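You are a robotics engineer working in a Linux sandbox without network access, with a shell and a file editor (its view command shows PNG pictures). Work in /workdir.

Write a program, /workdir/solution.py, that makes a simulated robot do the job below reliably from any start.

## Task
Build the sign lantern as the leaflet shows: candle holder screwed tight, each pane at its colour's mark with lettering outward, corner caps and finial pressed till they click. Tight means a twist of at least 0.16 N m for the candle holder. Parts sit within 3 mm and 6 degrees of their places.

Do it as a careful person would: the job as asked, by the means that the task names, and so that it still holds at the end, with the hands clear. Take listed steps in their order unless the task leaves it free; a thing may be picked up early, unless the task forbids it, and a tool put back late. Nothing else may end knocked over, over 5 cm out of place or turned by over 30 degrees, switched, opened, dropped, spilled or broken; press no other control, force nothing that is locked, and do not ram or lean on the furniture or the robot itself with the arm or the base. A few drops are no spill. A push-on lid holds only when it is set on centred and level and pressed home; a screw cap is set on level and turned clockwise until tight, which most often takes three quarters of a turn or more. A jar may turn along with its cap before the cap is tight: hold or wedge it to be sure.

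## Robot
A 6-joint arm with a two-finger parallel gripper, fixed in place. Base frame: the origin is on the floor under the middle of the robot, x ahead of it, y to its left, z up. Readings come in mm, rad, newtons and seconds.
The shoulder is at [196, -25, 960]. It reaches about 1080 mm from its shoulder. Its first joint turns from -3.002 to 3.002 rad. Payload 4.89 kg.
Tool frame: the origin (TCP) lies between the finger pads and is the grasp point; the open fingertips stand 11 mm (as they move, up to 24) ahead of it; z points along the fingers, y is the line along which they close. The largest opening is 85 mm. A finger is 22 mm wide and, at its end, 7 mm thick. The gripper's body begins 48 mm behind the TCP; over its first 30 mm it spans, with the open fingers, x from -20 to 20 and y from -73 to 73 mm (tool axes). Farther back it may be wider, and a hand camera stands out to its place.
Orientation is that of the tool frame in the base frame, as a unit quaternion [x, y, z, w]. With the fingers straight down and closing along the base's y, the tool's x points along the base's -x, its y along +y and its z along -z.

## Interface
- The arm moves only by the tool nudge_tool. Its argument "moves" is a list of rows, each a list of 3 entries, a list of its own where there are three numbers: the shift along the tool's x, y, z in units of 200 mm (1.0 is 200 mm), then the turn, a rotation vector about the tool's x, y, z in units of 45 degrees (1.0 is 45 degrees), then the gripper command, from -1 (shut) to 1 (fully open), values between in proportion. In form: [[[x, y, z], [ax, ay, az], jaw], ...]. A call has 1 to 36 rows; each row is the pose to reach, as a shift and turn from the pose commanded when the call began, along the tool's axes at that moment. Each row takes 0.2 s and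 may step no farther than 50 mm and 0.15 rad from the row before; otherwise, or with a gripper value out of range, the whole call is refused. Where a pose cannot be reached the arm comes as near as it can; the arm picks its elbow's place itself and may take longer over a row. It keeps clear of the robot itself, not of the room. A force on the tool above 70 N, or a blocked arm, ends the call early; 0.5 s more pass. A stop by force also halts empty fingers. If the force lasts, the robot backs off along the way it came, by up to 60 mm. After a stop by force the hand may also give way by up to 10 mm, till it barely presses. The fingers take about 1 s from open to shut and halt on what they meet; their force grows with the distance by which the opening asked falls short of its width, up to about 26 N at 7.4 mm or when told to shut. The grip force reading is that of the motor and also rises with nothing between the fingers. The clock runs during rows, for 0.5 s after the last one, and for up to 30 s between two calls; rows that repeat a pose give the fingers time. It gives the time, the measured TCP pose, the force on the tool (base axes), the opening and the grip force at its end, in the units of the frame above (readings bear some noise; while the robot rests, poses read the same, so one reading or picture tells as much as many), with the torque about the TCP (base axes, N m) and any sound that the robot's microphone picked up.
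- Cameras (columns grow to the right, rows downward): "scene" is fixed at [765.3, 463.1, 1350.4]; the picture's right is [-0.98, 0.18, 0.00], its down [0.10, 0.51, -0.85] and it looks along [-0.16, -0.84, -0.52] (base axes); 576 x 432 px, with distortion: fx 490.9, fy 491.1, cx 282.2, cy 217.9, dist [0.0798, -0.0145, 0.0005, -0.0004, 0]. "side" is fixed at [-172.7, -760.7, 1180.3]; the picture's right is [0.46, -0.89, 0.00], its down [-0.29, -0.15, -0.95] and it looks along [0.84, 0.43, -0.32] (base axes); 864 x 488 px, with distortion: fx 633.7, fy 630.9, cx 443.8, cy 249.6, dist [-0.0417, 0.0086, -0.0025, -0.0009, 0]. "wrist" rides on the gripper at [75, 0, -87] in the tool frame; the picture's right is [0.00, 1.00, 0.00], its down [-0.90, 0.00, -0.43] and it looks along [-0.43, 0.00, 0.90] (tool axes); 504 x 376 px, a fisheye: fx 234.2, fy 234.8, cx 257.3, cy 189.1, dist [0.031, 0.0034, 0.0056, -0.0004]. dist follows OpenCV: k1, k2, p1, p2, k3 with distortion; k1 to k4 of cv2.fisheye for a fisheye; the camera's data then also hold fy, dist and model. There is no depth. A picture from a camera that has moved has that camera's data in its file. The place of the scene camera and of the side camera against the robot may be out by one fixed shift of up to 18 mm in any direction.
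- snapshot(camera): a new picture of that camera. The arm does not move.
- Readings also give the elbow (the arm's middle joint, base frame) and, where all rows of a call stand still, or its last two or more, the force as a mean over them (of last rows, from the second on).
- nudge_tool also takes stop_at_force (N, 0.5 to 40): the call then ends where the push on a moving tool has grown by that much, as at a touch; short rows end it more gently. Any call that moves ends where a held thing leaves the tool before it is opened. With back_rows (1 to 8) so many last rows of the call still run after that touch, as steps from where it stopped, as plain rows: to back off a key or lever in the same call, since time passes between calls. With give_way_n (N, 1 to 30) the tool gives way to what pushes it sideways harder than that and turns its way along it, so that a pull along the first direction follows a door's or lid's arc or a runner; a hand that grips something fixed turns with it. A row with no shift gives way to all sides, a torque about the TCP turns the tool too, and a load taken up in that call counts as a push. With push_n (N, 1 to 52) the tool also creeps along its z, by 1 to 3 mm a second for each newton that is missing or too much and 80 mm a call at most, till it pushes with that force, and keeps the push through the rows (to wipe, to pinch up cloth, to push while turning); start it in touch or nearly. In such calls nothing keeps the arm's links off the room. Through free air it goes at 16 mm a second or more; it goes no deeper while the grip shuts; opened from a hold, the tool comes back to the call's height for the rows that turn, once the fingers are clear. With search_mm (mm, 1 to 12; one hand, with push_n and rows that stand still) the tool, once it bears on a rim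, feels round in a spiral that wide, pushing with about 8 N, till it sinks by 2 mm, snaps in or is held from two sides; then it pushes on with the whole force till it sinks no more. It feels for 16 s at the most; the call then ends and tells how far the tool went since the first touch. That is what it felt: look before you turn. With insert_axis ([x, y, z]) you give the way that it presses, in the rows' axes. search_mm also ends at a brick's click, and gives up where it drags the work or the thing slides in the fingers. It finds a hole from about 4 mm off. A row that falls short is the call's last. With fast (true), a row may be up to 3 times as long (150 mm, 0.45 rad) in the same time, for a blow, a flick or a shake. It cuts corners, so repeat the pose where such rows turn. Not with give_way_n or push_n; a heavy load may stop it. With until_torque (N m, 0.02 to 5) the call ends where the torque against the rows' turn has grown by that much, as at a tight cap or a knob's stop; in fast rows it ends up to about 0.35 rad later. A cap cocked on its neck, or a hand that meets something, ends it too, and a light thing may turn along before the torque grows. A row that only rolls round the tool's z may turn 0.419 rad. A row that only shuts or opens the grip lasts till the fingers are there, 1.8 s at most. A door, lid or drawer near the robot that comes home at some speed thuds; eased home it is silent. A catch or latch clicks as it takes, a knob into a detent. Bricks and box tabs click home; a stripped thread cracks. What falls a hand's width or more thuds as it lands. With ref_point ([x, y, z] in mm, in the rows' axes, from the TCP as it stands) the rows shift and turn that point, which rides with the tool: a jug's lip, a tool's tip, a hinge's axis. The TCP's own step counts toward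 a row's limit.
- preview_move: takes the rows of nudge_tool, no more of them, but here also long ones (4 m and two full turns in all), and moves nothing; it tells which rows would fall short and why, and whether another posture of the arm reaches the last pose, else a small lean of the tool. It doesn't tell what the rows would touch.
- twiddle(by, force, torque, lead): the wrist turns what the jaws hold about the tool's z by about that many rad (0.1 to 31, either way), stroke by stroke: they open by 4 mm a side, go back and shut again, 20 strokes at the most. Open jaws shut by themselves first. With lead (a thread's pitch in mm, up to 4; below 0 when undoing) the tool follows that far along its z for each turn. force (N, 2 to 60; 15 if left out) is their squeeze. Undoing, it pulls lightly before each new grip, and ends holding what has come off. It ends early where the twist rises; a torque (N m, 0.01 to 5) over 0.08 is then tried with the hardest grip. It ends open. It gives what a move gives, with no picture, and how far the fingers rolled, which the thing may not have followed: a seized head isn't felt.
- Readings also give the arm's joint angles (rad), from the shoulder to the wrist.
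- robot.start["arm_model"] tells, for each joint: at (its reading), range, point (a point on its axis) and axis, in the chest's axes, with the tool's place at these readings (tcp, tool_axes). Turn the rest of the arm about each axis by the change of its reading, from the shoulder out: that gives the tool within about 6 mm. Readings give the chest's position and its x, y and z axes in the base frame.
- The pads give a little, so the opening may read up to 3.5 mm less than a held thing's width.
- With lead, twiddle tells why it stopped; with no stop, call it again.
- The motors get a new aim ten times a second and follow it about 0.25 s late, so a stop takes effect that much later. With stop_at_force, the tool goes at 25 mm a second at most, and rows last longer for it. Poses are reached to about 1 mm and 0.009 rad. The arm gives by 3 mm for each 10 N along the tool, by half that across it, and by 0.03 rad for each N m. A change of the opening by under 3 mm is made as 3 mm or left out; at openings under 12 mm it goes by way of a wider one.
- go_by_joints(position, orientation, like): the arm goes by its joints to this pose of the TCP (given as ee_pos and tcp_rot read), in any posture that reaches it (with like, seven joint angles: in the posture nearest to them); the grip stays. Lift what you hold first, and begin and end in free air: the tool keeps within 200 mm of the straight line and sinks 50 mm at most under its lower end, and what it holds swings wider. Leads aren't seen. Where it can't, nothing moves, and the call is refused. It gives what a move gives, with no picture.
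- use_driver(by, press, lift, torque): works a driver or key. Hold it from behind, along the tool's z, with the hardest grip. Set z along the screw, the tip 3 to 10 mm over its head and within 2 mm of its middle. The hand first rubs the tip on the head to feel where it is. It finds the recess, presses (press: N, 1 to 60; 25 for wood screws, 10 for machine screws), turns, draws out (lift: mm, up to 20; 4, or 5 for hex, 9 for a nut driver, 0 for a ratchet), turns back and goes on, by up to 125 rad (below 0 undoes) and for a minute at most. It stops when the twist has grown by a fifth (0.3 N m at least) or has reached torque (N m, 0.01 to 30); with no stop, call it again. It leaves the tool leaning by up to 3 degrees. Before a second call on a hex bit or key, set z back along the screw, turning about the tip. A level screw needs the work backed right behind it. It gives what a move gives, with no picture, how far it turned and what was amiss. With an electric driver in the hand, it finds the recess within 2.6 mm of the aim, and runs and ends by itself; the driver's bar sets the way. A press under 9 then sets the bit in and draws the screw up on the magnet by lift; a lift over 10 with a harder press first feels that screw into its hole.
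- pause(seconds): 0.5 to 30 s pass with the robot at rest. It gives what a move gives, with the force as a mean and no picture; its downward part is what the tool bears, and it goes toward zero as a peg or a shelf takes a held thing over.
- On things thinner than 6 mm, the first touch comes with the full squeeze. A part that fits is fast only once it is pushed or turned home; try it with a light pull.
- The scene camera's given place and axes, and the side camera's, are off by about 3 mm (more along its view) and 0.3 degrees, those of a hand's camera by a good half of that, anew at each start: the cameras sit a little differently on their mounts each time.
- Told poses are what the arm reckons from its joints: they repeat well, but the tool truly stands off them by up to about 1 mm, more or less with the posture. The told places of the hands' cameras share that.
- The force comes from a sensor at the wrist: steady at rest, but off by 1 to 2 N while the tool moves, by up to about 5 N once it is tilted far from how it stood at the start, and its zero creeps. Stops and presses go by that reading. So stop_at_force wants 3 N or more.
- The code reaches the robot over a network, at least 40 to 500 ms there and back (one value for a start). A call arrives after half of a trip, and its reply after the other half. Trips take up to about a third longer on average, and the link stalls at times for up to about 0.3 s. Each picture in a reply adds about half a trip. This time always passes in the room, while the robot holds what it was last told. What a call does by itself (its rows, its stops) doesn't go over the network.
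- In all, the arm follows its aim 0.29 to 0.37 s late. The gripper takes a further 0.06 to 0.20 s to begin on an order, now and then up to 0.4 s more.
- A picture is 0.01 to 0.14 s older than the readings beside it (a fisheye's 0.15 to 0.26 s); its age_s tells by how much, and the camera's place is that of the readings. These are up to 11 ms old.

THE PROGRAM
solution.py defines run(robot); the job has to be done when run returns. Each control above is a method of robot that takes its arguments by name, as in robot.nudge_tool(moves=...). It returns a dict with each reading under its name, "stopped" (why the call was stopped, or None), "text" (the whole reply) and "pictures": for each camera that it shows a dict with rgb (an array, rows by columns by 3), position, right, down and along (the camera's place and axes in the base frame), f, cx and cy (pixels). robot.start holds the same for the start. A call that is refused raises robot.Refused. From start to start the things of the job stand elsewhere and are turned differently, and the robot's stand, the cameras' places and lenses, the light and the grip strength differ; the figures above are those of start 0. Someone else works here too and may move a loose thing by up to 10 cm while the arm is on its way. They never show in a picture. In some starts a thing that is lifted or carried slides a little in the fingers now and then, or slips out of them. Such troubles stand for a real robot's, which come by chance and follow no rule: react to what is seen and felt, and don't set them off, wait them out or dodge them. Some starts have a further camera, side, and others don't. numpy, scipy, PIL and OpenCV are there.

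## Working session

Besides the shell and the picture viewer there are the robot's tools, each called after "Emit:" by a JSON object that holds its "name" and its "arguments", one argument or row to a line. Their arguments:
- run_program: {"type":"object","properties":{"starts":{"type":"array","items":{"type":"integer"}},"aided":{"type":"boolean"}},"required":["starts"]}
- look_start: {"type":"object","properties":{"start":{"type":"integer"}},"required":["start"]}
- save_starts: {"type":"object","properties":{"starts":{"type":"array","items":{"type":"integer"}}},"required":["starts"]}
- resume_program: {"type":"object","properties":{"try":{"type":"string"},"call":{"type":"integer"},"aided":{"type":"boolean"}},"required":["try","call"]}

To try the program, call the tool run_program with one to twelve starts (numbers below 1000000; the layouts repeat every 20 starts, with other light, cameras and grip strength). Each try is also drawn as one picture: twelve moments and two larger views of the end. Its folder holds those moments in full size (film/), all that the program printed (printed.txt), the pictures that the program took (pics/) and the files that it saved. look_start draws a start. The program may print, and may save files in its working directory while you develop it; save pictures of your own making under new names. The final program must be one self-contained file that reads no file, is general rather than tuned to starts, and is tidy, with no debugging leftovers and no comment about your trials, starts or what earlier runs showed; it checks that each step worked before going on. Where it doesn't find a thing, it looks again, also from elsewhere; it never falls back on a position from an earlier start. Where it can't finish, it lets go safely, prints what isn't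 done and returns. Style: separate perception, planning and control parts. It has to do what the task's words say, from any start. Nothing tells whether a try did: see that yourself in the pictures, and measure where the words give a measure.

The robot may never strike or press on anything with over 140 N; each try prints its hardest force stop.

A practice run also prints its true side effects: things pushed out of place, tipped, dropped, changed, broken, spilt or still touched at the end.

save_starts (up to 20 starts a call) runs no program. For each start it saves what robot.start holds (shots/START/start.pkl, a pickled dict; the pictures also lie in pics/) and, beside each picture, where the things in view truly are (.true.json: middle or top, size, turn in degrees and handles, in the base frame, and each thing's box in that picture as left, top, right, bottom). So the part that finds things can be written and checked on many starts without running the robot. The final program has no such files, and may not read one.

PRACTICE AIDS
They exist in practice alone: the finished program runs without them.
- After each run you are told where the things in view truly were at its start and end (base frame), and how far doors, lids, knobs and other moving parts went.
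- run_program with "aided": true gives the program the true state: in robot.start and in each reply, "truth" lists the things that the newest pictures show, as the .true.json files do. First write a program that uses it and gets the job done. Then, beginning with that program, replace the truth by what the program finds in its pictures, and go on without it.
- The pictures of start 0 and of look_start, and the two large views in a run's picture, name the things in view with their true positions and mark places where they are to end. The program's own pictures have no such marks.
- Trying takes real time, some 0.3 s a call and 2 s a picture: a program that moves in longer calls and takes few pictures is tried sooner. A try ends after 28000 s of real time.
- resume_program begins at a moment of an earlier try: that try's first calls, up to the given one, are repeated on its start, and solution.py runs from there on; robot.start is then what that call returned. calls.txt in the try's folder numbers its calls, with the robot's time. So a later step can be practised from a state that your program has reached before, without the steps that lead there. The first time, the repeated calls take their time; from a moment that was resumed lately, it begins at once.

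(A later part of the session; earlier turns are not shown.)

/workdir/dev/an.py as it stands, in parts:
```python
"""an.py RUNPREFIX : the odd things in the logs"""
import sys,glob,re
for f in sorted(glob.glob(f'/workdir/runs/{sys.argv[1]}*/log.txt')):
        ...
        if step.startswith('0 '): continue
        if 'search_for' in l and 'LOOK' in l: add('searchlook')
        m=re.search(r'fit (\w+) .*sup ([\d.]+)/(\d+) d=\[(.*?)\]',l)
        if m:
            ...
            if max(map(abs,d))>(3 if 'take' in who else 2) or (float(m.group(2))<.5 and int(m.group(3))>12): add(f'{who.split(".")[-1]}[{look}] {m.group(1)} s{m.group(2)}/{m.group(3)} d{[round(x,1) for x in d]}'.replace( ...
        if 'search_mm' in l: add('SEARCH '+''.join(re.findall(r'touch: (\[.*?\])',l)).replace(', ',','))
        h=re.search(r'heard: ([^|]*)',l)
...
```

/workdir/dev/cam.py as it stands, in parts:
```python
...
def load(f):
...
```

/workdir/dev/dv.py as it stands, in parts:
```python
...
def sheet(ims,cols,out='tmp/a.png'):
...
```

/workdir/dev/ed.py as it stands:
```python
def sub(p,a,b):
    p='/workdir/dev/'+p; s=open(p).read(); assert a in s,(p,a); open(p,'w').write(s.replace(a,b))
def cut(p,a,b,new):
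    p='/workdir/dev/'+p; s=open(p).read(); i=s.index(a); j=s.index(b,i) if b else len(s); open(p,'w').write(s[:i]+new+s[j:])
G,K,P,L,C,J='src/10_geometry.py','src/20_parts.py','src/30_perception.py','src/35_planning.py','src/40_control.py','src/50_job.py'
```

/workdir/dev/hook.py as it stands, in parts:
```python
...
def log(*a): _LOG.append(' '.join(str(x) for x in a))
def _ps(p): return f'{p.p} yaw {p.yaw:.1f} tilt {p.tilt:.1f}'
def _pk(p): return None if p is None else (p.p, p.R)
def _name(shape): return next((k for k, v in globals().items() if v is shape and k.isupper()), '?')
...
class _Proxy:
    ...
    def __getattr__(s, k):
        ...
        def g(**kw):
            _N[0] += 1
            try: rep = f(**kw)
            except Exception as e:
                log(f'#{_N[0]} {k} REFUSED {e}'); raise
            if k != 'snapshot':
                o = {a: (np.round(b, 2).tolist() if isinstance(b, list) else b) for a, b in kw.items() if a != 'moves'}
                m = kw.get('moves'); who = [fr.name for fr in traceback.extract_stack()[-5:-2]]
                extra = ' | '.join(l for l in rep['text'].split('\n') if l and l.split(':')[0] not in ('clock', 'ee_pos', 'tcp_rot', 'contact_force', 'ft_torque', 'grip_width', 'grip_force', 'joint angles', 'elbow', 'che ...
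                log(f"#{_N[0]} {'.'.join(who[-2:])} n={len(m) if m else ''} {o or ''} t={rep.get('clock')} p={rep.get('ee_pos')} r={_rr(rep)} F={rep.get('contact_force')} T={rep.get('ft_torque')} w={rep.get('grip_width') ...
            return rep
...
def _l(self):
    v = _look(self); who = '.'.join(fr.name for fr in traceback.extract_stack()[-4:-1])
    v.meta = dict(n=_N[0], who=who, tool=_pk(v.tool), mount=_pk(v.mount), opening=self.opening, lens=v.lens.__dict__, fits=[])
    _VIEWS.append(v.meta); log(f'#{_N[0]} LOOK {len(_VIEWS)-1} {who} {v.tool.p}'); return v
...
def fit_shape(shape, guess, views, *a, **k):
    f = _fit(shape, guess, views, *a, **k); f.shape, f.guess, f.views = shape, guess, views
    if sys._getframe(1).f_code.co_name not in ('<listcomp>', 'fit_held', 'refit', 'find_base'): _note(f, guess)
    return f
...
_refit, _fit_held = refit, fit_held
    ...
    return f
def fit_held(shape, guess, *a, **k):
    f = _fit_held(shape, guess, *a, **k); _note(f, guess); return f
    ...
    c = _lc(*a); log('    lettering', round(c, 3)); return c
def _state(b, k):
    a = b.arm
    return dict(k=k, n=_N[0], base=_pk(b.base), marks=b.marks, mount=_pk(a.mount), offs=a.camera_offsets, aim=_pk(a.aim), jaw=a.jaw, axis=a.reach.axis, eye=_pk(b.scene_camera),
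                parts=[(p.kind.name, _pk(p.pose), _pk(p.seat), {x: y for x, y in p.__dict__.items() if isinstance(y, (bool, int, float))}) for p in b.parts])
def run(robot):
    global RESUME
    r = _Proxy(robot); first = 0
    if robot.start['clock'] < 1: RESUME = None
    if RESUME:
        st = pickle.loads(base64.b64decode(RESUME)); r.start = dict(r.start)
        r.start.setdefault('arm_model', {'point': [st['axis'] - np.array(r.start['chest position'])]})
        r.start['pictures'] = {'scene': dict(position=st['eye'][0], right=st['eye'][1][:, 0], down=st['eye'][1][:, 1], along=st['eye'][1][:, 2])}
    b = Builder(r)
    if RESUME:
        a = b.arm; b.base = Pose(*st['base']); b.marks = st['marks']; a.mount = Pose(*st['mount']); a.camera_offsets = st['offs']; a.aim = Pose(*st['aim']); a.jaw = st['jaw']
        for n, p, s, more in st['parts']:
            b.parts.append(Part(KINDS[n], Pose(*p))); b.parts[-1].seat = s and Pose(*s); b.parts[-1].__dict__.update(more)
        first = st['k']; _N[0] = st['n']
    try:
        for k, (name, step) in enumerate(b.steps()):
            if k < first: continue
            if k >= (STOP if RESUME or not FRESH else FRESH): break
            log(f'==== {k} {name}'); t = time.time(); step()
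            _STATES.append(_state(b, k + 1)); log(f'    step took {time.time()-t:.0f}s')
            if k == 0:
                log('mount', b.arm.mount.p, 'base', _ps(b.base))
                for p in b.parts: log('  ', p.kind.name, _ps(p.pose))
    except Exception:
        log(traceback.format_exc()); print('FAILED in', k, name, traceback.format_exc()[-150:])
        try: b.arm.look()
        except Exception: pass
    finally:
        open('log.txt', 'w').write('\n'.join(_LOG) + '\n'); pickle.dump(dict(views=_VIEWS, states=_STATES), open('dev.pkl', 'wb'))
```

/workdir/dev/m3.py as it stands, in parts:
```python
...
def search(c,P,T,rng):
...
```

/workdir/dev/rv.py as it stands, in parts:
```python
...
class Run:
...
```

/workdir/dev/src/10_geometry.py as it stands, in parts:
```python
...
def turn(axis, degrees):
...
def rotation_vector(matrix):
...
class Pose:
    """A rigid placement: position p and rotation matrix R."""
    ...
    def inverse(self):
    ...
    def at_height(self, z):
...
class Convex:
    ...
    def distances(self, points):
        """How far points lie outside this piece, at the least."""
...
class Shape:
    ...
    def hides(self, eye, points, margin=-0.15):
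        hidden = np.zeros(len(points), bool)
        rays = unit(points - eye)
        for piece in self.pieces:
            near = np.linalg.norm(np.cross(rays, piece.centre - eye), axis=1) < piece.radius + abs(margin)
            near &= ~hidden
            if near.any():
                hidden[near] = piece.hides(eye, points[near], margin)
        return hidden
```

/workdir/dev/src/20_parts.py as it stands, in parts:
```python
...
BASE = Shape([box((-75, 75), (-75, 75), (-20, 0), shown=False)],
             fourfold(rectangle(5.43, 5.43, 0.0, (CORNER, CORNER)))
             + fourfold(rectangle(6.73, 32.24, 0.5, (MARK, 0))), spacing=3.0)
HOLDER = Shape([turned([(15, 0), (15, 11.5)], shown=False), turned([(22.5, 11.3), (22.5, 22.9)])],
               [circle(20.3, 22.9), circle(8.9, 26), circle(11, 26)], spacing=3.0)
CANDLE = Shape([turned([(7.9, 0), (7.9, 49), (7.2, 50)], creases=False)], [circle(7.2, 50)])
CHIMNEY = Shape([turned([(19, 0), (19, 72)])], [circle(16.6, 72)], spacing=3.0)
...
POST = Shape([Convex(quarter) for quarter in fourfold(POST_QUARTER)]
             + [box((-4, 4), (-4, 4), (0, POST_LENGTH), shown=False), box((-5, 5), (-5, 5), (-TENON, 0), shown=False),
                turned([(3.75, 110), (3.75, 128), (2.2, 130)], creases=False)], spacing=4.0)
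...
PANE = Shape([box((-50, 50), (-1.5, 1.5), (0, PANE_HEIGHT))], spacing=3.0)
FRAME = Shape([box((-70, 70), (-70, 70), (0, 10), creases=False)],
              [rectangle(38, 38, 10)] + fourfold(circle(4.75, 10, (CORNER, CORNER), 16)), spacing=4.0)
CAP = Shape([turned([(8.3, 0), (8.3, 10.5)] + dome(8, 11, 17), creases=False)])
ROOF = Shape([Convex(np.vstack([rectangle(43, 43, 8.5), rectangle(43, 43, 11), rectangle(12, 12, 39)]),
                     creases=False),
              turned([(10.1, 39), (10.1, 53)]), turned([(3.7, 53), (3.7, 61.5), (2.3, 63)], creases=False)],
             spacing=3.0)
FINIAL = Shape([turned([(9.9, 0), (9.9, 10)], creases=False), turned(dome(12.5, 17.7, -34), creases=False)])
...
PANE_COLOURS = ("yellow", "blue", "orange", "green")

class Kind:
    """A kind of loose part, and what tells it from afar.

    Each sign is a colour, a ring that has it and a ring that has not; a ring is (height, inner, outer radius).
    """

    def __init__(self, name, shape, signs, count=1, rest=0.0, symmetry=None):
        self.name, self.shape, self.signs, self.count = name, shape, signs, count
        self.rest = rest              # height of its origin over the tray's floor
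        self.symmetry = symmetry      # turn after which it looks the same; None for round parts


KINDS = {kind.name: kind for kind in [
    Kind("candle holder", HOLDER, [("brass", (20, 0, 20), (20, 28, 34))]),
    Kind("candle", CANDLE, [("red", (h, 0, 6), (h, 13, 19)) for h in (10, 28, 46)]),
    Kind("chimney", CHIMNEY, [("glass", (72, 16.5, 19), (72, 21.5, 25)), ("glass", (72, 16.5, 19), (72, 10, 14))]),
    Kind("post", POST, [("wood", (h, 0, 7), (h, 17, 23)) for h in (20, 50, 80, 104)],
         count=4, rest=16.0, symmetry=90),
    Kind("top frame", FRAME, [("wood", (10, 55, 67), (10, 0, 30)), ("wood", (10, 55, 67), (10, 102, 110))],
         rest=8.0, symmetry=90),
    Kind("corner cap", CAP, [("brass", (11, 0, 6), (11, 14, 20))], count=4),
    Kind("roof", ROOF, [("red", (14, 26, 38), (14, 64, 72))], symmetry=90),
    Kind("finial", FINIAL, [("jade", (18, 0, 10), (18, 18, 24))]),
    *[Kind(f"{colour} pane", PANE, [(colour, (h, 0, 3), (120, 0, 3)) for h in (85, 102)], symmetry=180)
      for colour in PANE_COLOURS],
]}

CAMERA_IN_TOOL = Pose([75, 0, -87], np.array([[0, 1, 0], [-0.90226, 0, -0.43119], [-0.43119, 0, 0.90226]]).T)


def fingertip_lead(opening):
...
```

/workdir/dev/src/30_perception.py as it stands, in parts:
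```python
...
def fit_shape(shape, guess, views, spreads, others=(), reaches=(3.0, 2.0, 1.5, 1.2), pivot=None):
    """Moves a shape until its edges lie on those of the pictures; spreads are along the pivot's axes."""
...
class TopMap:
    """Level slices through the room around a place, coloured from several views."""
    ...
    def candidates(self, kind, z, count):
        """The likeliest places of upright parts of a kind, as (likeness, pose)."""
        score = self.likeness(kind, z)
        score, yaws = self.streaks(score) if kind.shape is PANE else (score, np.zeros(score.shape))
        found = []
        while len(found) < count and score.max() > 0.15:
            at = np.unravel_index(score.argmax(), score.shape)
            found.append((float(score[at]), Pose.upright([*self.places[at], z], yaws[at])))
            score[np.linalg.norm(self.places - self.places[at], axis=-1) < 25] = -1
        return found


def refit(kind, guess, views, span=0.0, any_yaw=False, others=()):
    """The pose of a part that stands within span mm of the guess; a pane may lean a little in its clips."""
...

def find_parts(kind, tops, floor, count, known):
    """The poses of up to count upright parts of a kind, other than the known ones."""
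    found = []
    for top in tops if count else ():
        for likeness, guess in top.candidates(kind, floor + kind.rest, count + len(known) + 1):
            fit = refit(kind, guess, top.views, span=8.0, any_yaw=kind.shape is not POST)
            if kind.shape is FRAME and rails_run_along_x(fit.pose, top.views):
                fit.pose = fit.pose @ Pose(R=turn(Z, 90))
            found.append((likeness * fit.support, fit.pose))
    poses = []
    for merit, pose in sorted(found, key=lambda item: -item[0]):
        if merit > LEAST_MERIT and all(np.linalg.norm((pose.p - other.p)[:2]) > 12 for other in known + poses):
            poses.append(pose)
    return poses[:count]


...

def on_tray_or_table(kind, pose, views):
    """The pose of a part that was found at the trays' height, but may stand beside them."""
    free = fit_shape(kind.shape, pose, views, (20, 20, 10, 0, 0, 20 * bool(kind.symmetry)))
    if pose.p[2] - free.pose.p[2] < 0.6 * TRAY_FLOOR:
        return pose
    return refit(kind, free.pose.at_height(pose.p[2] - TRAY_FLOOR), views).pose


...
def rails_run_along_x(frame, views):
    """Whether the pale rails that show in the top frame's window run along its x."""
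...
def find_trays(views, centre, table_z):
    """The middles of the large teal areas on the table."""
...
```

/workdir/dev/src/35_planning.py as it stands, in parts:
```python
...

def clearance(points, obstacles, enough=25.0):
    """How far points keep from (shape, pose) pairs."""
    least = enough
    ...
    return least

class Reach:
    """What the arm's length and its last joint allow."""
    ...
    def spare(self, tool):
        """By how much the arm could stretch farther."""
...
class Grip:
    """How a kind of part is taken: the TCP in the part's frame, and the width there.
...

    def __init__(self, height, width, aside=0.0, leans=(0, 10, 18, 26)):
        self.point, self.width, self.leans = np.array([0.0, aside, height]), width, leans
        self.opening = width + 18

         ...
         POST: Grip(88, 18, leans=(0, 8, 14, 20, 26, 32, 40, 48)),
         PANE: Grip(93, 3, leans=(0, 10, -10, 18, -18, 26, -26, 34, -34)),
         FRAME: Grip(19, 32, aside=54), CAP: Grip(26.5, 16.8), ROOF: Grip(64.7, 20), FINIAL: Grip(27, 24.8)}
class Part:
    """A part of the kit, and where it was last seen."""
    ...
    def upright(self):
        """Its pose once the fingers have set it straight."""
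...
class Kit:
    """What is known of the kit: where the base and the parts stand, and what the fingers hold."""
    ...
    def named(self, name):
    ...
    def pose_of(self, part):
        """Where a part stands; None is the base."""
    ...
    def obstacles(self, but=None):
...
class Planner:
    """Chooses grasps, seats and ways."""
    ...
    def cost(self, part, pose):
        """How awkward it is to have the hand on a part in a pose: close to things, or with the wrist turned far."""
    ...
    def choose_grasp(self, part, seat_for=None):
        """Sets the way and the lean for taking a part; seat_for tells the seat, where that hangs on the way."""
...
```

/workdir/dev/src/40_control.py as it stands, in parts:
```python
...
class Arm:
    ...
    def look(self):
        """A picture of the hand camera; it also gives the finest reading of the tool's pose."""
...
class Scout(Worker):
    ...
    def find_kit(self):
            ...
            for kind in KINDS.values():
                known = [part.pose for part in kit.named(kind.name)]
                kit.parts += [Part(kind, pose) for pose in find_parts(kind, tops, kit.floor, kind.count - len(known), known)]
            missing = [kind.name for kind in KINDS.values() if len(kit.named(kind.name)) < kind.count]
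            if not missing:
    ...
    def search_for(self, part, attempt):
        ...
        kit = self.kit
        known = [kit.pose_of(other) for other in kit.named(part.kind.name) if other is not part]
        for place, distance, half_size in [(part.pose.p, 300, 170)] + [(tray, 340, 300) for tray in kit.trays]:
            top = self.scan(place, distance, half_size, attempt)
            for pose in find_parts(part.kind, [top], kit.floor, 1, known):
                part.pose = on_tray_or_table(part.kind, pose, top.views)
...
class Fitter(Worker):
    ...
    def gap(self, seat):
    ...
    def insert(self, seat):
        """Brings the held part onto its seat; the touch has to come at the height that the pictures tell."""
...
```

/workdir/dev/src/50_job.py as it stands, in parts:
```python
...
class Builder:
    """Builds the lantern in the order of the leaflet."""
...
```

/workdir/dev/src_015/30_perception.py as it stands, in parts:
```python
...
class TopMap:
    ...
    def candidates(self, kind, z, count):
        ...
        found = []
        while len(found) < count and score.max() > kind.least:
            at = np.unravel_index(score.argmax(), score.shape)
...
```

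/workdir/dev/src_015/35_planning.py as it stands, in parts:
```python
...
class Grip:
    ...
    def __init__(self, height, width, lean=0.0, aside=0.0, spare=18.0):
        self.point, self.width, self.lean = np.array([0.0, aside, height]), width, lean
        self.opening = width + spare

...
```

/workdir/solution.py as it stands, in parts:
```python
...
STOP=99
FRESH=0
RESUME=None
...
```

```bash
cd /workdir && cat > dev/t4.py <<'E'
import sys; sys.path.insert(0,'/workdir/dev')
from rv import *
for d in sys.argv[1:]:
    r=Run(d); st=r.states[0]; base=Pose(*st['base']); trays=find_trays([r[6]],base.p,base.p[2]-24); tv=[[r[7+3*i+j] for j in range(3)] for i in range(2)]
    tops=[TopMap(v,t,250,cell=2.0) for v,t in zip(tv,trays)]; floor=base.p[2]-24
    parts=[(n,Pose(*p)) for n,p,_,_ in st['parts']]+[('base',base)]
    print(d)
    for kind in KINDS.values():
        f=[]
        for top in tops:
            for lk,g in top.candidates(kind,floor+kind.rest,kind.count+2):
                fit=refit(kind,g,top.views,span=8.0,any_yaw=kind.shape is not POST); n,p=min(parts,key=lambda x:np.linalg.norm((x[1].p-fit.pose.p)[:2]))
                f.append((lk*fit.support,f'{lk:.2f}*{fit.support:.2f} {n[-6:]}@{np.linalg.norm((p.p-fit.pose.p)[:2]):.0f}'))
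        f.sort(reverse=True); print('  ',kind.name,[x[1] for x in f[kind.count-1:kind.count+3]])
E
python dev/t4.py 015_start22 015_start25; grep -n "search_for" runs/015_start22/log.txt runs/015_start26/log.txt | grep LOOK
```

```text
015_start22
   candle holder ['0.88*0.54 holder@0', '0.48*0.36 post@151', '0.50*0.32 base@70', '0.49*0.31 base@73']
   candle ['0.87*0.80 candle@0', '0.31*0.20 roof@49', '0.25*0.19 roof@52']
   chimney ['0.45*0.68 himney@0', '0.44*0.52 base@99', '0.23*0.29 holder@14', '0.19*0.32 post@30']
   post ['0.54*0.41 post@2', '0.33*0.26 er cap@87', '0.33*0.22 base@102', '0.18*0.39 e pane@38']
   top frame ['0.97*0.89  frame@0', '0.50*0.39  frame@20', '0.42*0.40  frame@32', '0.24*0.40 e pane@135']
   corner cap ['0.99*0.56 er cap@0', '0.87*0.48 base@23', '0.86*0.47 base@14', '0.75*0.53 base@65']
   roof ['0.95*0.86 roof@0', '0.44*0.38 roof@15', '0.55*0.25 roof@9']
   finial ['0.98*0.66 finial@0', '0.40*0.41 w pane@22', '0.39*0.37 n pane@38', '0.23*0.35 post@148']
   yellow pane ['0.93*0.72 w pane@0', '0.72*0.44 w pane@22', '0.71*0.39 w pane@35', '0.53*0.30 post@100']
   blue pane ['0.83*0.76 e pane@0', '0.64*0.49 e pane@21', '0.64*0.46 e pane@24']
   orange pane ['0.82*0.64 e pane@0', '0.61*0.48 e pane@18', '0.61*0.42 e pane@18']
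   green pane ['0.86*0.77 n pane@0', '0.65*0.50 n pane@21', '0.65*0.46 n pane@25']
015_start25
   candle holder ['0.88*0.80 holder@0', '0.53*0.42 base@84', '0.49*0.39 base@83', '0.43*0.36 post@107']
   candle ['0.86*0.81 candle@0', '0.33*0.26 roof@41', '0.34*0.22 roof@50']
   chimney ['0.52*0.77 himney@0', '0.22*0.40 holder@22', '0.26*0.31 base@73', '0.22*0.34 base@73']
   post ['0.57*0.48 post@3', '0.45*0.30 er cap@88', '0.28*0.29 candle@90', '0.24*0.33 candle@85']
   top frame ['0.98*0.91  frame@0', '0.47*0.47  frame@11', '0.41*0.44  frame@32', '0.43*0.31 er cap@72']
   corner cap ['0.99*0.58 er cap@0', '0.91*0.56 base@22', '0.91*0.47 base@14', '0.59*0.55 base@84']
   roof ['0.96*0.91 roof@0', '0.53*0.38 roof@27', '0.54*0.29 roof@29']
   finial ['0.97*0.71 finial@0', '0.42*0.47 w pane@20', '0.33*0.44 w pane@42', '0.28*0.37 post@116']
   yellow pane ['0.96*0.76 w pane@0', '0.73*0.53 w pane@21', '0.74*0.48 w pane@35', '0.50*0.38 post@93']
   blue pane ['0.81*0.79 e pane@0', '0.63*0.47 e pane@18', '0.64*0.44 e pane@35', '0.19*0.28 base@75']
   orange pane ['0.85*0.69 e pane@0', '0.65*0.51 e pane@19', '0.65*0.37 e pane@19']
   green pane ['0.89*0.80 n pane@0', '0.68*0.53 n pane@19', '0.69*0.49 n pane@31', '0.19*0.37 er cap@104']
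runs/015_start22/log.txt:160:#109 LOOK 27 put_on.take.search_for [ 589.8 -412.1  942.1]
runs/015_start22/log.txt:162:#111 LOOK 28 put_on.take.search_for [ 607.9 -473.9  943.5]
runs/015_start22/log.txt:164:#113 LOOK 29 put_on.take.search_for [ 544.5 -465.7  942.3]
runs/015_start26/log.txt:173:#121 LOOK 27 put_on.take.search_for [ 552.1 -379.   941.9]
runs/015_start26/log.txt:175:#123 LOOK 28 put_on.take.search_for [ 570.3 -440.3  943.3]
runs/015_start26/log.txt:177:#125 LOOK 29 put_on.take.search_for [ 506.6 -432.7  942.2]
```

```bash
cd /workdir && python - <<'E'
import sys; sys.path.insert(0,'/workdir/dev')
from ed import *
cut(P,'def find_parts(','def on_tray_or_table','''def find_parts(kind, tops, floor, count, others):
    """The poses of up to count upright parts of a kind, where none of the other (shape, pose) pairs stands."""
    found = []
    for top in tops if count else ():
        for likeness, guess in top.candidates(kind, floor + kind.rest, kind.count + 3):
            fit = refit(kind, guess, top.views, span=8.0, any_yaw=kind.shape is not POST)
            if kind.shape is FRAME and rails_run_along_x(fit.pose, top.views):
                fit.pose = fit.pose @ Pose(R=turn(Z, 90))
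            if fit.support > 0.25:
                found.append((likeness * fit.support, fit.pose))
    poses = []
    for _, pose in sorted(found, key=lambda item: -item[0]):
        if clearance(pose.at_height(floor + 14).p[None], others + [(kind.shape, p) for p in poses]) > 5:
            poses.append(pose)
    return poses[:count]


''')
sub(P,'score.max() > 0.15','score.max() > kind.least')
cut(L,'def clearance(','class Reach','')
sub(G,'''        return hidden
''','''        return hidden


def clearance(points, obstacles, enough=25.0):
    """How far points keep from (shape, pose) pairs."""
    least = enough
    for shape, pose in obstacles:
        local = pose.inverse() @ points
        for piece in shape.pieces:
            near = local[np.linalg.norm(local - piece.centre, axis=1) < piece.radius + least]
            if len(near):
                least = min(least, piece.distances(near).min())
    return least
''')
cut(K,'class Kind:','CAMERA_IN_TOOL =','''class Kind:
    """A kind of loose part, and what tells it from afar.

    Each sign is a colour, a ring that has it and a ring that has not; a ring is (height, inner, outer radius).
    """

    def __init__(self, name, shape, signs, least=0.6, count=1, rest=0.0, symmetry=None):
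        self.name, self.shape, self.signs, self.count = name, shape, signs, count
        self.least = least            # how well a place has to show the signs, from 0 to 1
        self.rest = rest              # height of its origin over the tray's floor
        self.symmetry = symmetry      # turn after which it looks the same; None for round parts


KINDS = {kind.name: kind for kind in [
    Kind("top frame", FRAME, [("wood", (10, 55, 67), (10, 0, 30)), ("wood", (10, 55, 67), (10, 102, 110))],
         rest=8.0, symmetry=90),
    Kind("roof", ROOF, [("red", (14, 26, 38), (14, 64, 72))], symmetry=90),
    *[Kind(f"{colour} pane", PANE, [(colour, (h, 0, 3), (120, 0, 3)) for h in (85, 102)], least=0.45, symmetry=180)
      for colour in PANE_COLOURS],
    Kind("candle holder", HOLDER, [("brass", (20, 0, 20), (20, 28, 34))], least=0.55),
    Kind("finial", FINIAL, [("jade", (18, 0, 10), (18, 18, 24))], least=0.5),
    Kind("candle", CANDLE, [("red", (h, 0, 6), (h, 13, 19)) for h in (10, 28, 46)], least=0.4),
    Kind("corner cap", CAP, [("brass", (11, 0, 6), (11, 14, 20))], count=4),
    Kind("post", POST, [("wood", (h, 0, 7), (h, 17, 23)) for h in (20, 50, 80, 104)],
         least=0.3, count=4, rest=16.0, symmetry=90),
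    Kind("chimney", CHIMNEY, [("glass", (72, 16.5, 19), (72, 21.5, 25)), ("glass", (72, 16.5, 19), (72, 10, 14))],
         least=0.25),
]}

''')
sub(C,'''                known = [part.pose for part in kit.named(kind.name)]
                kit.parts += [Part(kind, pose) for pose in find_parts(kind, tops, kit.floor, kind.count - len(known), known)]
''','''                wanted = kind.count - len(kit.named(kind.name))
                kit.parts += [Part(kind, pose) for pose in find_parts(kind, tops, kit.floor, wanted, kit.obstacles())]
''')
sub(C,'''        known = [kit.pose_of(other) for other in kit.named(part.kind.name) if other is not part]
''','')
sub(C,'find_parts(part.kind, [top], kit.floor, 1, known)','find_parts(part.kind, [top], kit.floor, 1, kit.obstacles(but=part))')
E
cat > dev/t5.py <<'E'
import sys; sys.path.insert(0,'/workdir/dev')
from rv import *
ims=[]
for d in ['015_start22','015_start26']:
    r=Run(d); st=r.states[0]; base=Pose(*st['base']); floor=base.p[2]-24
    parts=[(n,Pose(*p)) for n,p,_,_ in st['parts']]
    ch=[p for n,p in parts if n=='chimney'][0]
    top=TopMap([r[27],r[28],r[29]],ch.p,170,cell=2.0); k=KINDS['chimney']
    print([ (round(l,2),p.p) for l,p in top.candidates(k,floor,4)])
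    for p in find_parts(k,[top],floor,1,[(BASE,base)]):
        print(ch.p,p.p,fit_shape(k.shape,p,top.views,(20,20,10,0,0,0)).pose.p, on_tray_or_table(k,p,top.views).p)
    for n,p in parts:
        if n in('roof','finial'): print(n,p.p,fit_shape(KINDS[n].shape,p,top.views,(20,20,10,0,0,0)).pose.p)
    ims+=[r[k].image[...,::-1].astype(np.uint8) for k in (11,28)]
sheet(ims,2)
E
python dev/t5.py
```

```text
[(0.64, array([ 514.41, -448.25,  733.38])), (0.35, array([ 704.41, -282.25,  733.38])), (0.29, array([ 656.41, -304.25,  733.38]))]
[ 586.41 -452.25  733.38] [ 513.49 -448.04  733.38] [ 513.48 -448.04  733.72] [ 513.49 -448.04  733.38]
roof [ 367.04 -401.58  733.38] [ 367.62 -401.38  733.48]
finial [ 429.25 -307.45  733.38] [ 429.57 -307.39  732.81]
[(0.66, array([ 502.67, -356.79,  732.79])), (0.28, array([ 582.67, -250.79,  732.79]))]
[ 544.67 -418.79  732.79] [ 502.67 -357.2   732.79] [ 502.67 -357.2   732.76] [ 502.67 -357.2   732.79]
roof [ 324.42 -384.88  732.79] [ 324.25 -386.31  733.65]
finial [ 381.78 -281.39  732.79] [ 381.88 -282.25  732.98]
```

View /workdir/tmp/a.png

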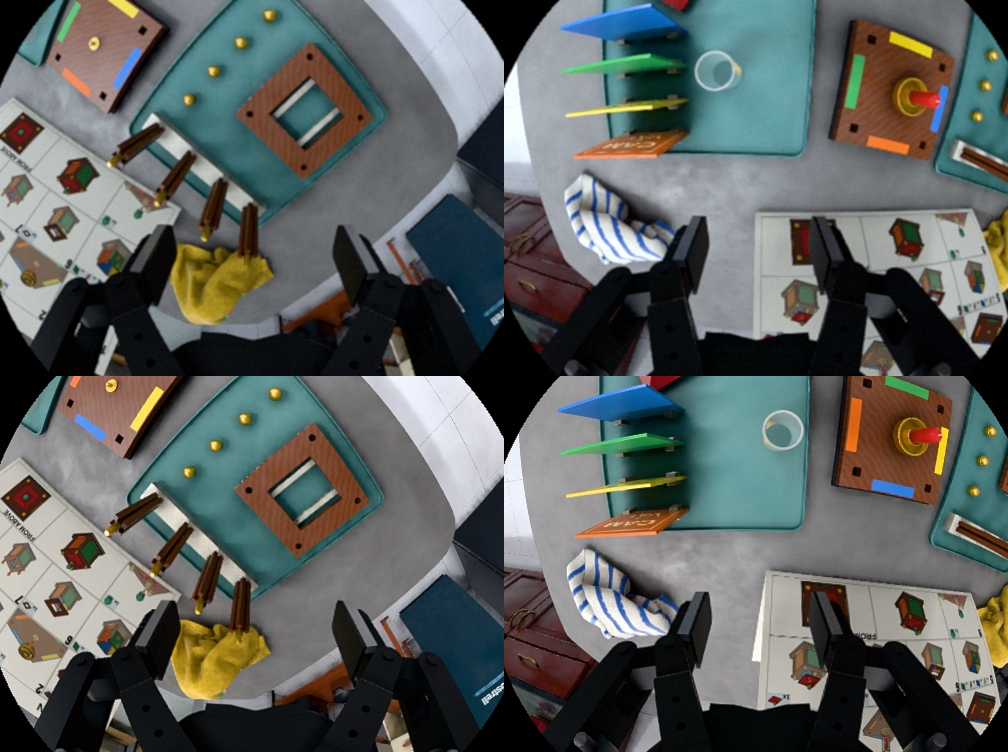

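```bash
cd /workdir && python - <<'E'
import sys; sys.path.insert(0,'/workdir/dev')
from ed import *
H='hook.py'
cut(H,'def fit_held(shape, guess','_lc = ','''def fit_held(shape, hold, views, *a):
    h, gain = _fit_held(shape, hold, views, *a); e = hold.inverse() @ h
    if hasattr(views[-1], 'meta'): views[-1].meta['fits'].append((_name(shape), _pk(views[-1].tool @ h), gain)); views[-1].meta['hold'] = _pk(hold)
    log(f'    held {_name(shape)} gain {gain:.2f} foot {e.p} swing {rotation_vector(e.R)[1]:.1f} views {len(views)} sw {a[-1]}'); return h, gain
def _wrap(cls, name, before=None, after=None):
    f = getattr(cls, name)
    def g(self, *a, **k):
        if before: before(self, *a)
        r = f(self, *a, **k)
        if after: after(self, r, *a)
        return r
    g.__name__ = name; setattr(cls, name, g)
for _n in 'lower', 'slide_in': _wrap(Fitter, _n, after=lambda s, r, seat: log(f'    gap {s.gap(seat):.1f} off {(s.arm.tool @ s.kit.hold).p[:2] - (s.kit.pose_of(seat.anchor) @ seat.pose).p[:2]}'))
_wrap(Fitter, 'line_up', before=lambda s, seat, k: k and log('NOTE attempt', k))
_wrap(Fitter, 'take', after=lambda s, r, p, *a: log(f'    took lean {p.lean}'))
_wrap(Scout, 'search_for', after=lambda s, r, p, *a: log(f'NOTE found {p.kind.name} {_ps(p.pose)}'))
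''')
cut(H,'def _state(b, k):',None,'''def _state(b, k):
    a, t = b.arm, b.kit
    return dict(k=k, n=_N[0], base=_pk(t.base), marks=t.marks, trays=t.trays, mount=_pk(a.mount), offs=list(a.camera_offsets), aim=_pk(a.aim), jaw=a.jaw, axis=a.reach.shoulder, eye=_pk(b.scene_camera),
                parts=[(p.kind.name, _pk(p.pose), _pk(p.seat), {x: y for x, y in p.__dict__.items() if isinstance(y, (bool, int, float))}) for p in t.parts])
_run, _steps, _init, _do = run, Builder.steps, Builder.__init__, Builder.do
def run(robot):
    global RESUME
    r = _Proxy(robot); first = 0; st = None
    if robot.start['clock'] < 1: RESUME = None
    if RESUME:
        st = pickle.loads(base64.b64decode(RESUME)); r.start = dict(r.start); first = st['k']; _N[0] = st['n']
        r.start.setdefault('arm_model', {'point': [st['axis'] - np.array(r.start['chest position'])]})
        r.start['pictures'] = {'scene': dict(position=st['eye'][0], right=st['eye'][1][:, 0], down=st['eye'][1][:, 1], along=st['eye'][1][:, 2])}
    def init(b, robot):
        _init(b, robot); b.k = first
        if st:
            a, t = b.arm, b.kit; t.base = Pose(*st['base']); t.marks = st['marks']; t.trays = st['trays']; a.mount = Pose(*st['mount']); a.camera_offsets = st['offs']; a.aim = Pose(*st['aim']); a.jaw = st['jaw']
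            for n, p, s, more in st['parts']:
                t.parts.append(Part(KINDS[n], Pose(*p))); t.parts[-1].seat = s and Pose(*s); t.parts[-1].__dict__.update(more)
    def do(b, step):
        log(f'==== {b.k} {_steps(b)[b.k][0]}'); t = time.time()
        try: _do(b, step)
        except Exception:
            log(traceback.format_exc()); b.arm.look(); raise
        b.k += 1; _STATES.append(_state(b, b.k)); log(f'    step took {time.time()-t:.0f}s')
        if b.k == 1:
            log('mount', b.arm.mount.p, 'base', _ps(b.kit.base))
            for p in b.kit.parts: log('  ', p.kind.name, _ps(p.pose))
    Builder.__init__, Builder.do = init, do
    Builder.steps = lambda b: _steps(b)[first:STOP if RESUME or not FRESH else FRESH]
    try: _run(r)
    except Exception: print('CRASH', traceback.format_exc()[-400:])
    finally:
        open('log.txt', 'w').write('\\n'.join(_LOG) + '\\n'); pickle.dump(dict(views=_VIEWS, states=_STATES), open('dev.pkl', 'wb'))
''')
sub(H,"who = [fr.name for fr in traceback.extract_stack()[-5:-2]]","who = [fr.name for fr in traceback.extract_stack()[:-2] if fr.name != 'g']")
sub(H,"who = '.'.join(fr.name for fr in traceback.extract_stack()[-4:-1])","who = '.'.join([fr.name for fr in traceback.extract_stack()[:-1] if fr.name != 'g'][-3:])")
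sub(H,"'fit_held', 'refit', 'find_base'","'on_tray_or_table', 'refit', 'find_base'")
sub('an.py',"        if 'search_mm' in l:","""        m=re.search(r'held (\\w+) gain ([-\\d.]+) foot \\[(.*?)\\] swing (\\S+) views (\\d)',l)
        if m and float(m.group(2))>.15 and np.linalg.norm(np.array(m.group(3).split(),float))>2: add(f'HELD[{look}] v{m.group(5)} g{m.group(2)} {",".join(m.group(3).split())} sw{m.group(4)}')
        m=re.search(r'gap (\\S+) off',l)
        if m and abs(float(m.group(1)))>2: add('GAP '+m.group(1))
        if 'lower.press' in l and 'push_n' in l and 'search' not in l: add('press')
        if 'slide_in.feel' in l and 'stopped' in l and ': 3.0' in l: add('peck')
        if 'line_up.feel' in l and 'stopped' in l: add('BUMP')
        if 'search_mm' in l:""")
sub('an.py','import sys,glob,re','import sys,glob,re,numpy as np')
sub('an.py',"        if 'search_for' in l and 'LOOK' in l: add('searchlook')\n","")
E
cat > dev/t6.py <<'E'
import sys; sys.path.insert(0,'/workdir/dev')
from dv import *
import json
for s in range(20):
    seen={}
    for f in glob.glob(f'shots/{s}/pics/*.true.json'):
        for x in json.load(open(f))['things']: seen[(x['name'],tuple(x['centre']))]=x
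    kit=Kit(); reach=Reach([60,0,960]); pl=Planner(kit,reach)
    for (n,c),x in seen.items():
        if 'base' in n: kit.base=Pose.upright([c[0],c[1],757.5],x['yaw']); continue
        k=[k for k in KINDS.values() if k.name.split()[-1]==n.split()[-1] and (k.shape is not PANE or k.name.split()[0]==n.split()[0])][0]
        kit.parts.append(Part(k,Pose.upright([c[0],c[1],734+k.rest],x['yaw']+(0 if k.shape is not PANE else 0))))
    out=[]
    for p in kit.parts:
        try:
            pl.choose_grasp(p)
            if p.lean or pl.cost(p,p.pose)>6: out.append(f'{p.kind.name} l{p.lean} c{pl.cost(p,p.pose):.0f} sp{reach.spare(p.grasp):.0f}')
        except Trouble as t: out.append(str(t))
    print(s,out)
E
python dev/t6.py; python dev/build.py
```

```text
0 ['post l20 c9 sp29', 'post l8 c10 sp27', 'green pane l0 c14 sp177', 'orange pane l0 c13 sp92', 'blue pane l0 c12 sp220', 'yellow pane l0 c14 sp135']
1 ['green pane l0 c12 sp164', 'orange pane l0 c13 sp85', 'blue pane l0 c12 sp203', 'yellow pane l0 c13 sp124']
2 ['post l8 c1 sp40', 'green pane l0 c14 sp284', 'orange pane l0 c13 sp199', 'blue pane l0 c14 sp326', 'yellow pane l0 c13 sp242']
3 ['green pane l0 c14 sp275', 'orange pane l0 c12 sp191', 'blue pane l0 c13 sp317', 'yellow pane l0 c14 sp234']
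4 ['green pane l0 c12 sp257', 'orange pane l0 c13 sp180', 'blue pane l0 c12 sp294', 'yellow pane l0 c13 sp218']
5 ['green pane l0 c13 sp323', 'orange pane l0 c13 sp239', 'blue pane l0 c12 sp365', 'yellow pane l0 c14 sp281']
6 ['green pane l0 c13 sp329', 'orange pane l0 c13 sp245', 'blue pane l0 c13 sp370', 'yellow pane l0 c13 sp287']
7 ['green pane l0 c12 sp245', 'orange pane l0 c13 sp164', 'blue pane l0 c12 sp286', 'yellow pane l0 c13 sp205']
8 ['green pane l0 c12 sp199', 'orange pane l0 c13 sp118', 'blue pane l0 c12 sp240', 'yellow pane l0 c13 sp158']
9 ['post l14 c9 sp18', 'post l8 c2 sp27', 'green pane l0 c13 sp224', 'orange pane l0 c13 sp140', 'blue pane l0 c13 sp267', 'yellow pane l0 c13 sp182']
10 ['post l32 c8 sp28', 'post l14 c9 sp16', 'post l8 c2 sp17', 'green pane l0 c14 sp185', 'orange pane l0 c13 sp99', 'blue pane l0 c13 sp228', 'yellow pane l0 c14 sp142']
11 ['green pane l0 c13 sp257', 'orange pane l0 c13 sp176', 'blue pane l0 c13 sp296', 'yellow pane l0 c13 sp216']
12 ['green pane l0 c13 sp252', 'orange pane l0 c12 sp168', 'blue pane l0 c13 sp293', 'yellow pane l0 c13 sp211']
13 ['post l8 c9 sp25', 'green pane l0 c13 sp80', 'orange pane l18 c14 sp23', 'blue pane l0 c12 sp120', 'yellow pane l0 c13 sp40']
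14 ['green pane l0 c13 sp200', 'orange pane l0 c13 sp118', 'blue pane l0 c13 sp240', 'yellow pane l0 c13 sp158']
15 ['green pane l0 c13 sp204', 'orange pane l0 c12 sp124', 'blue pane l0 c12 sp245', 'yellow pane l0 c13 sp165']
16 ['green pane l0 c13 sp310', 'orange pane l0 c13 sp228', 'blue pane l0 c13 sp351', 'yellow pane l0 c13 sp270']
17 ['green pane l0 c12 sp308', 'orange pane l0 c12 sp230', 'blue pane l0 c12 sp345', 'yellow pane l0 c13 sp269']
18 ['green pane l0 c14 sp267', 'orange pane l0 c13 sp182', 'blue pane l0 c14 sp308', 'yellow pane l0 c13 sp225']
19 ['green pane l0 c12 sp199', 'orange pane l0 c13 sp118', 'blue pane l0 c12 sp240', 'yellow pane l0 c13 sp158']
```

```bash
cd /workdir && python - <<'E'
import sys; sys.path.insert(0,'/workdir/dev')
from ed import *
sub(L,'aside=0.0, leans=(0, 10, 18, 26)):','aside=0.0, spare=18.0, leans=(0, 10, 18, 26)):')
sub(L,'self.opening = width + 18','self.opening = width + spare')
sub(L,'Grip(93, 3, leans','Grip(95, 3, spare=13, leans')
E
python dev/t6.py | sed -n '1p;14p'; python dev/build.py
```

```text
0 ['post l20 c9 sp29', 'post l8 c10 sp27', 'green pane l0 c9 sp176', 'orange pane l0 c9 sp92', 'blue pane l0 c9 sp220', 'yellow pane l0 c9 sp135']
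13 ['post l8 c9 sp25', 'green pane l0 c9 sp80', 'orange pane l18 c12 sp22', 'blue pane l0 c9 sp120', 'yellow pane l0 c9 sp40']
```

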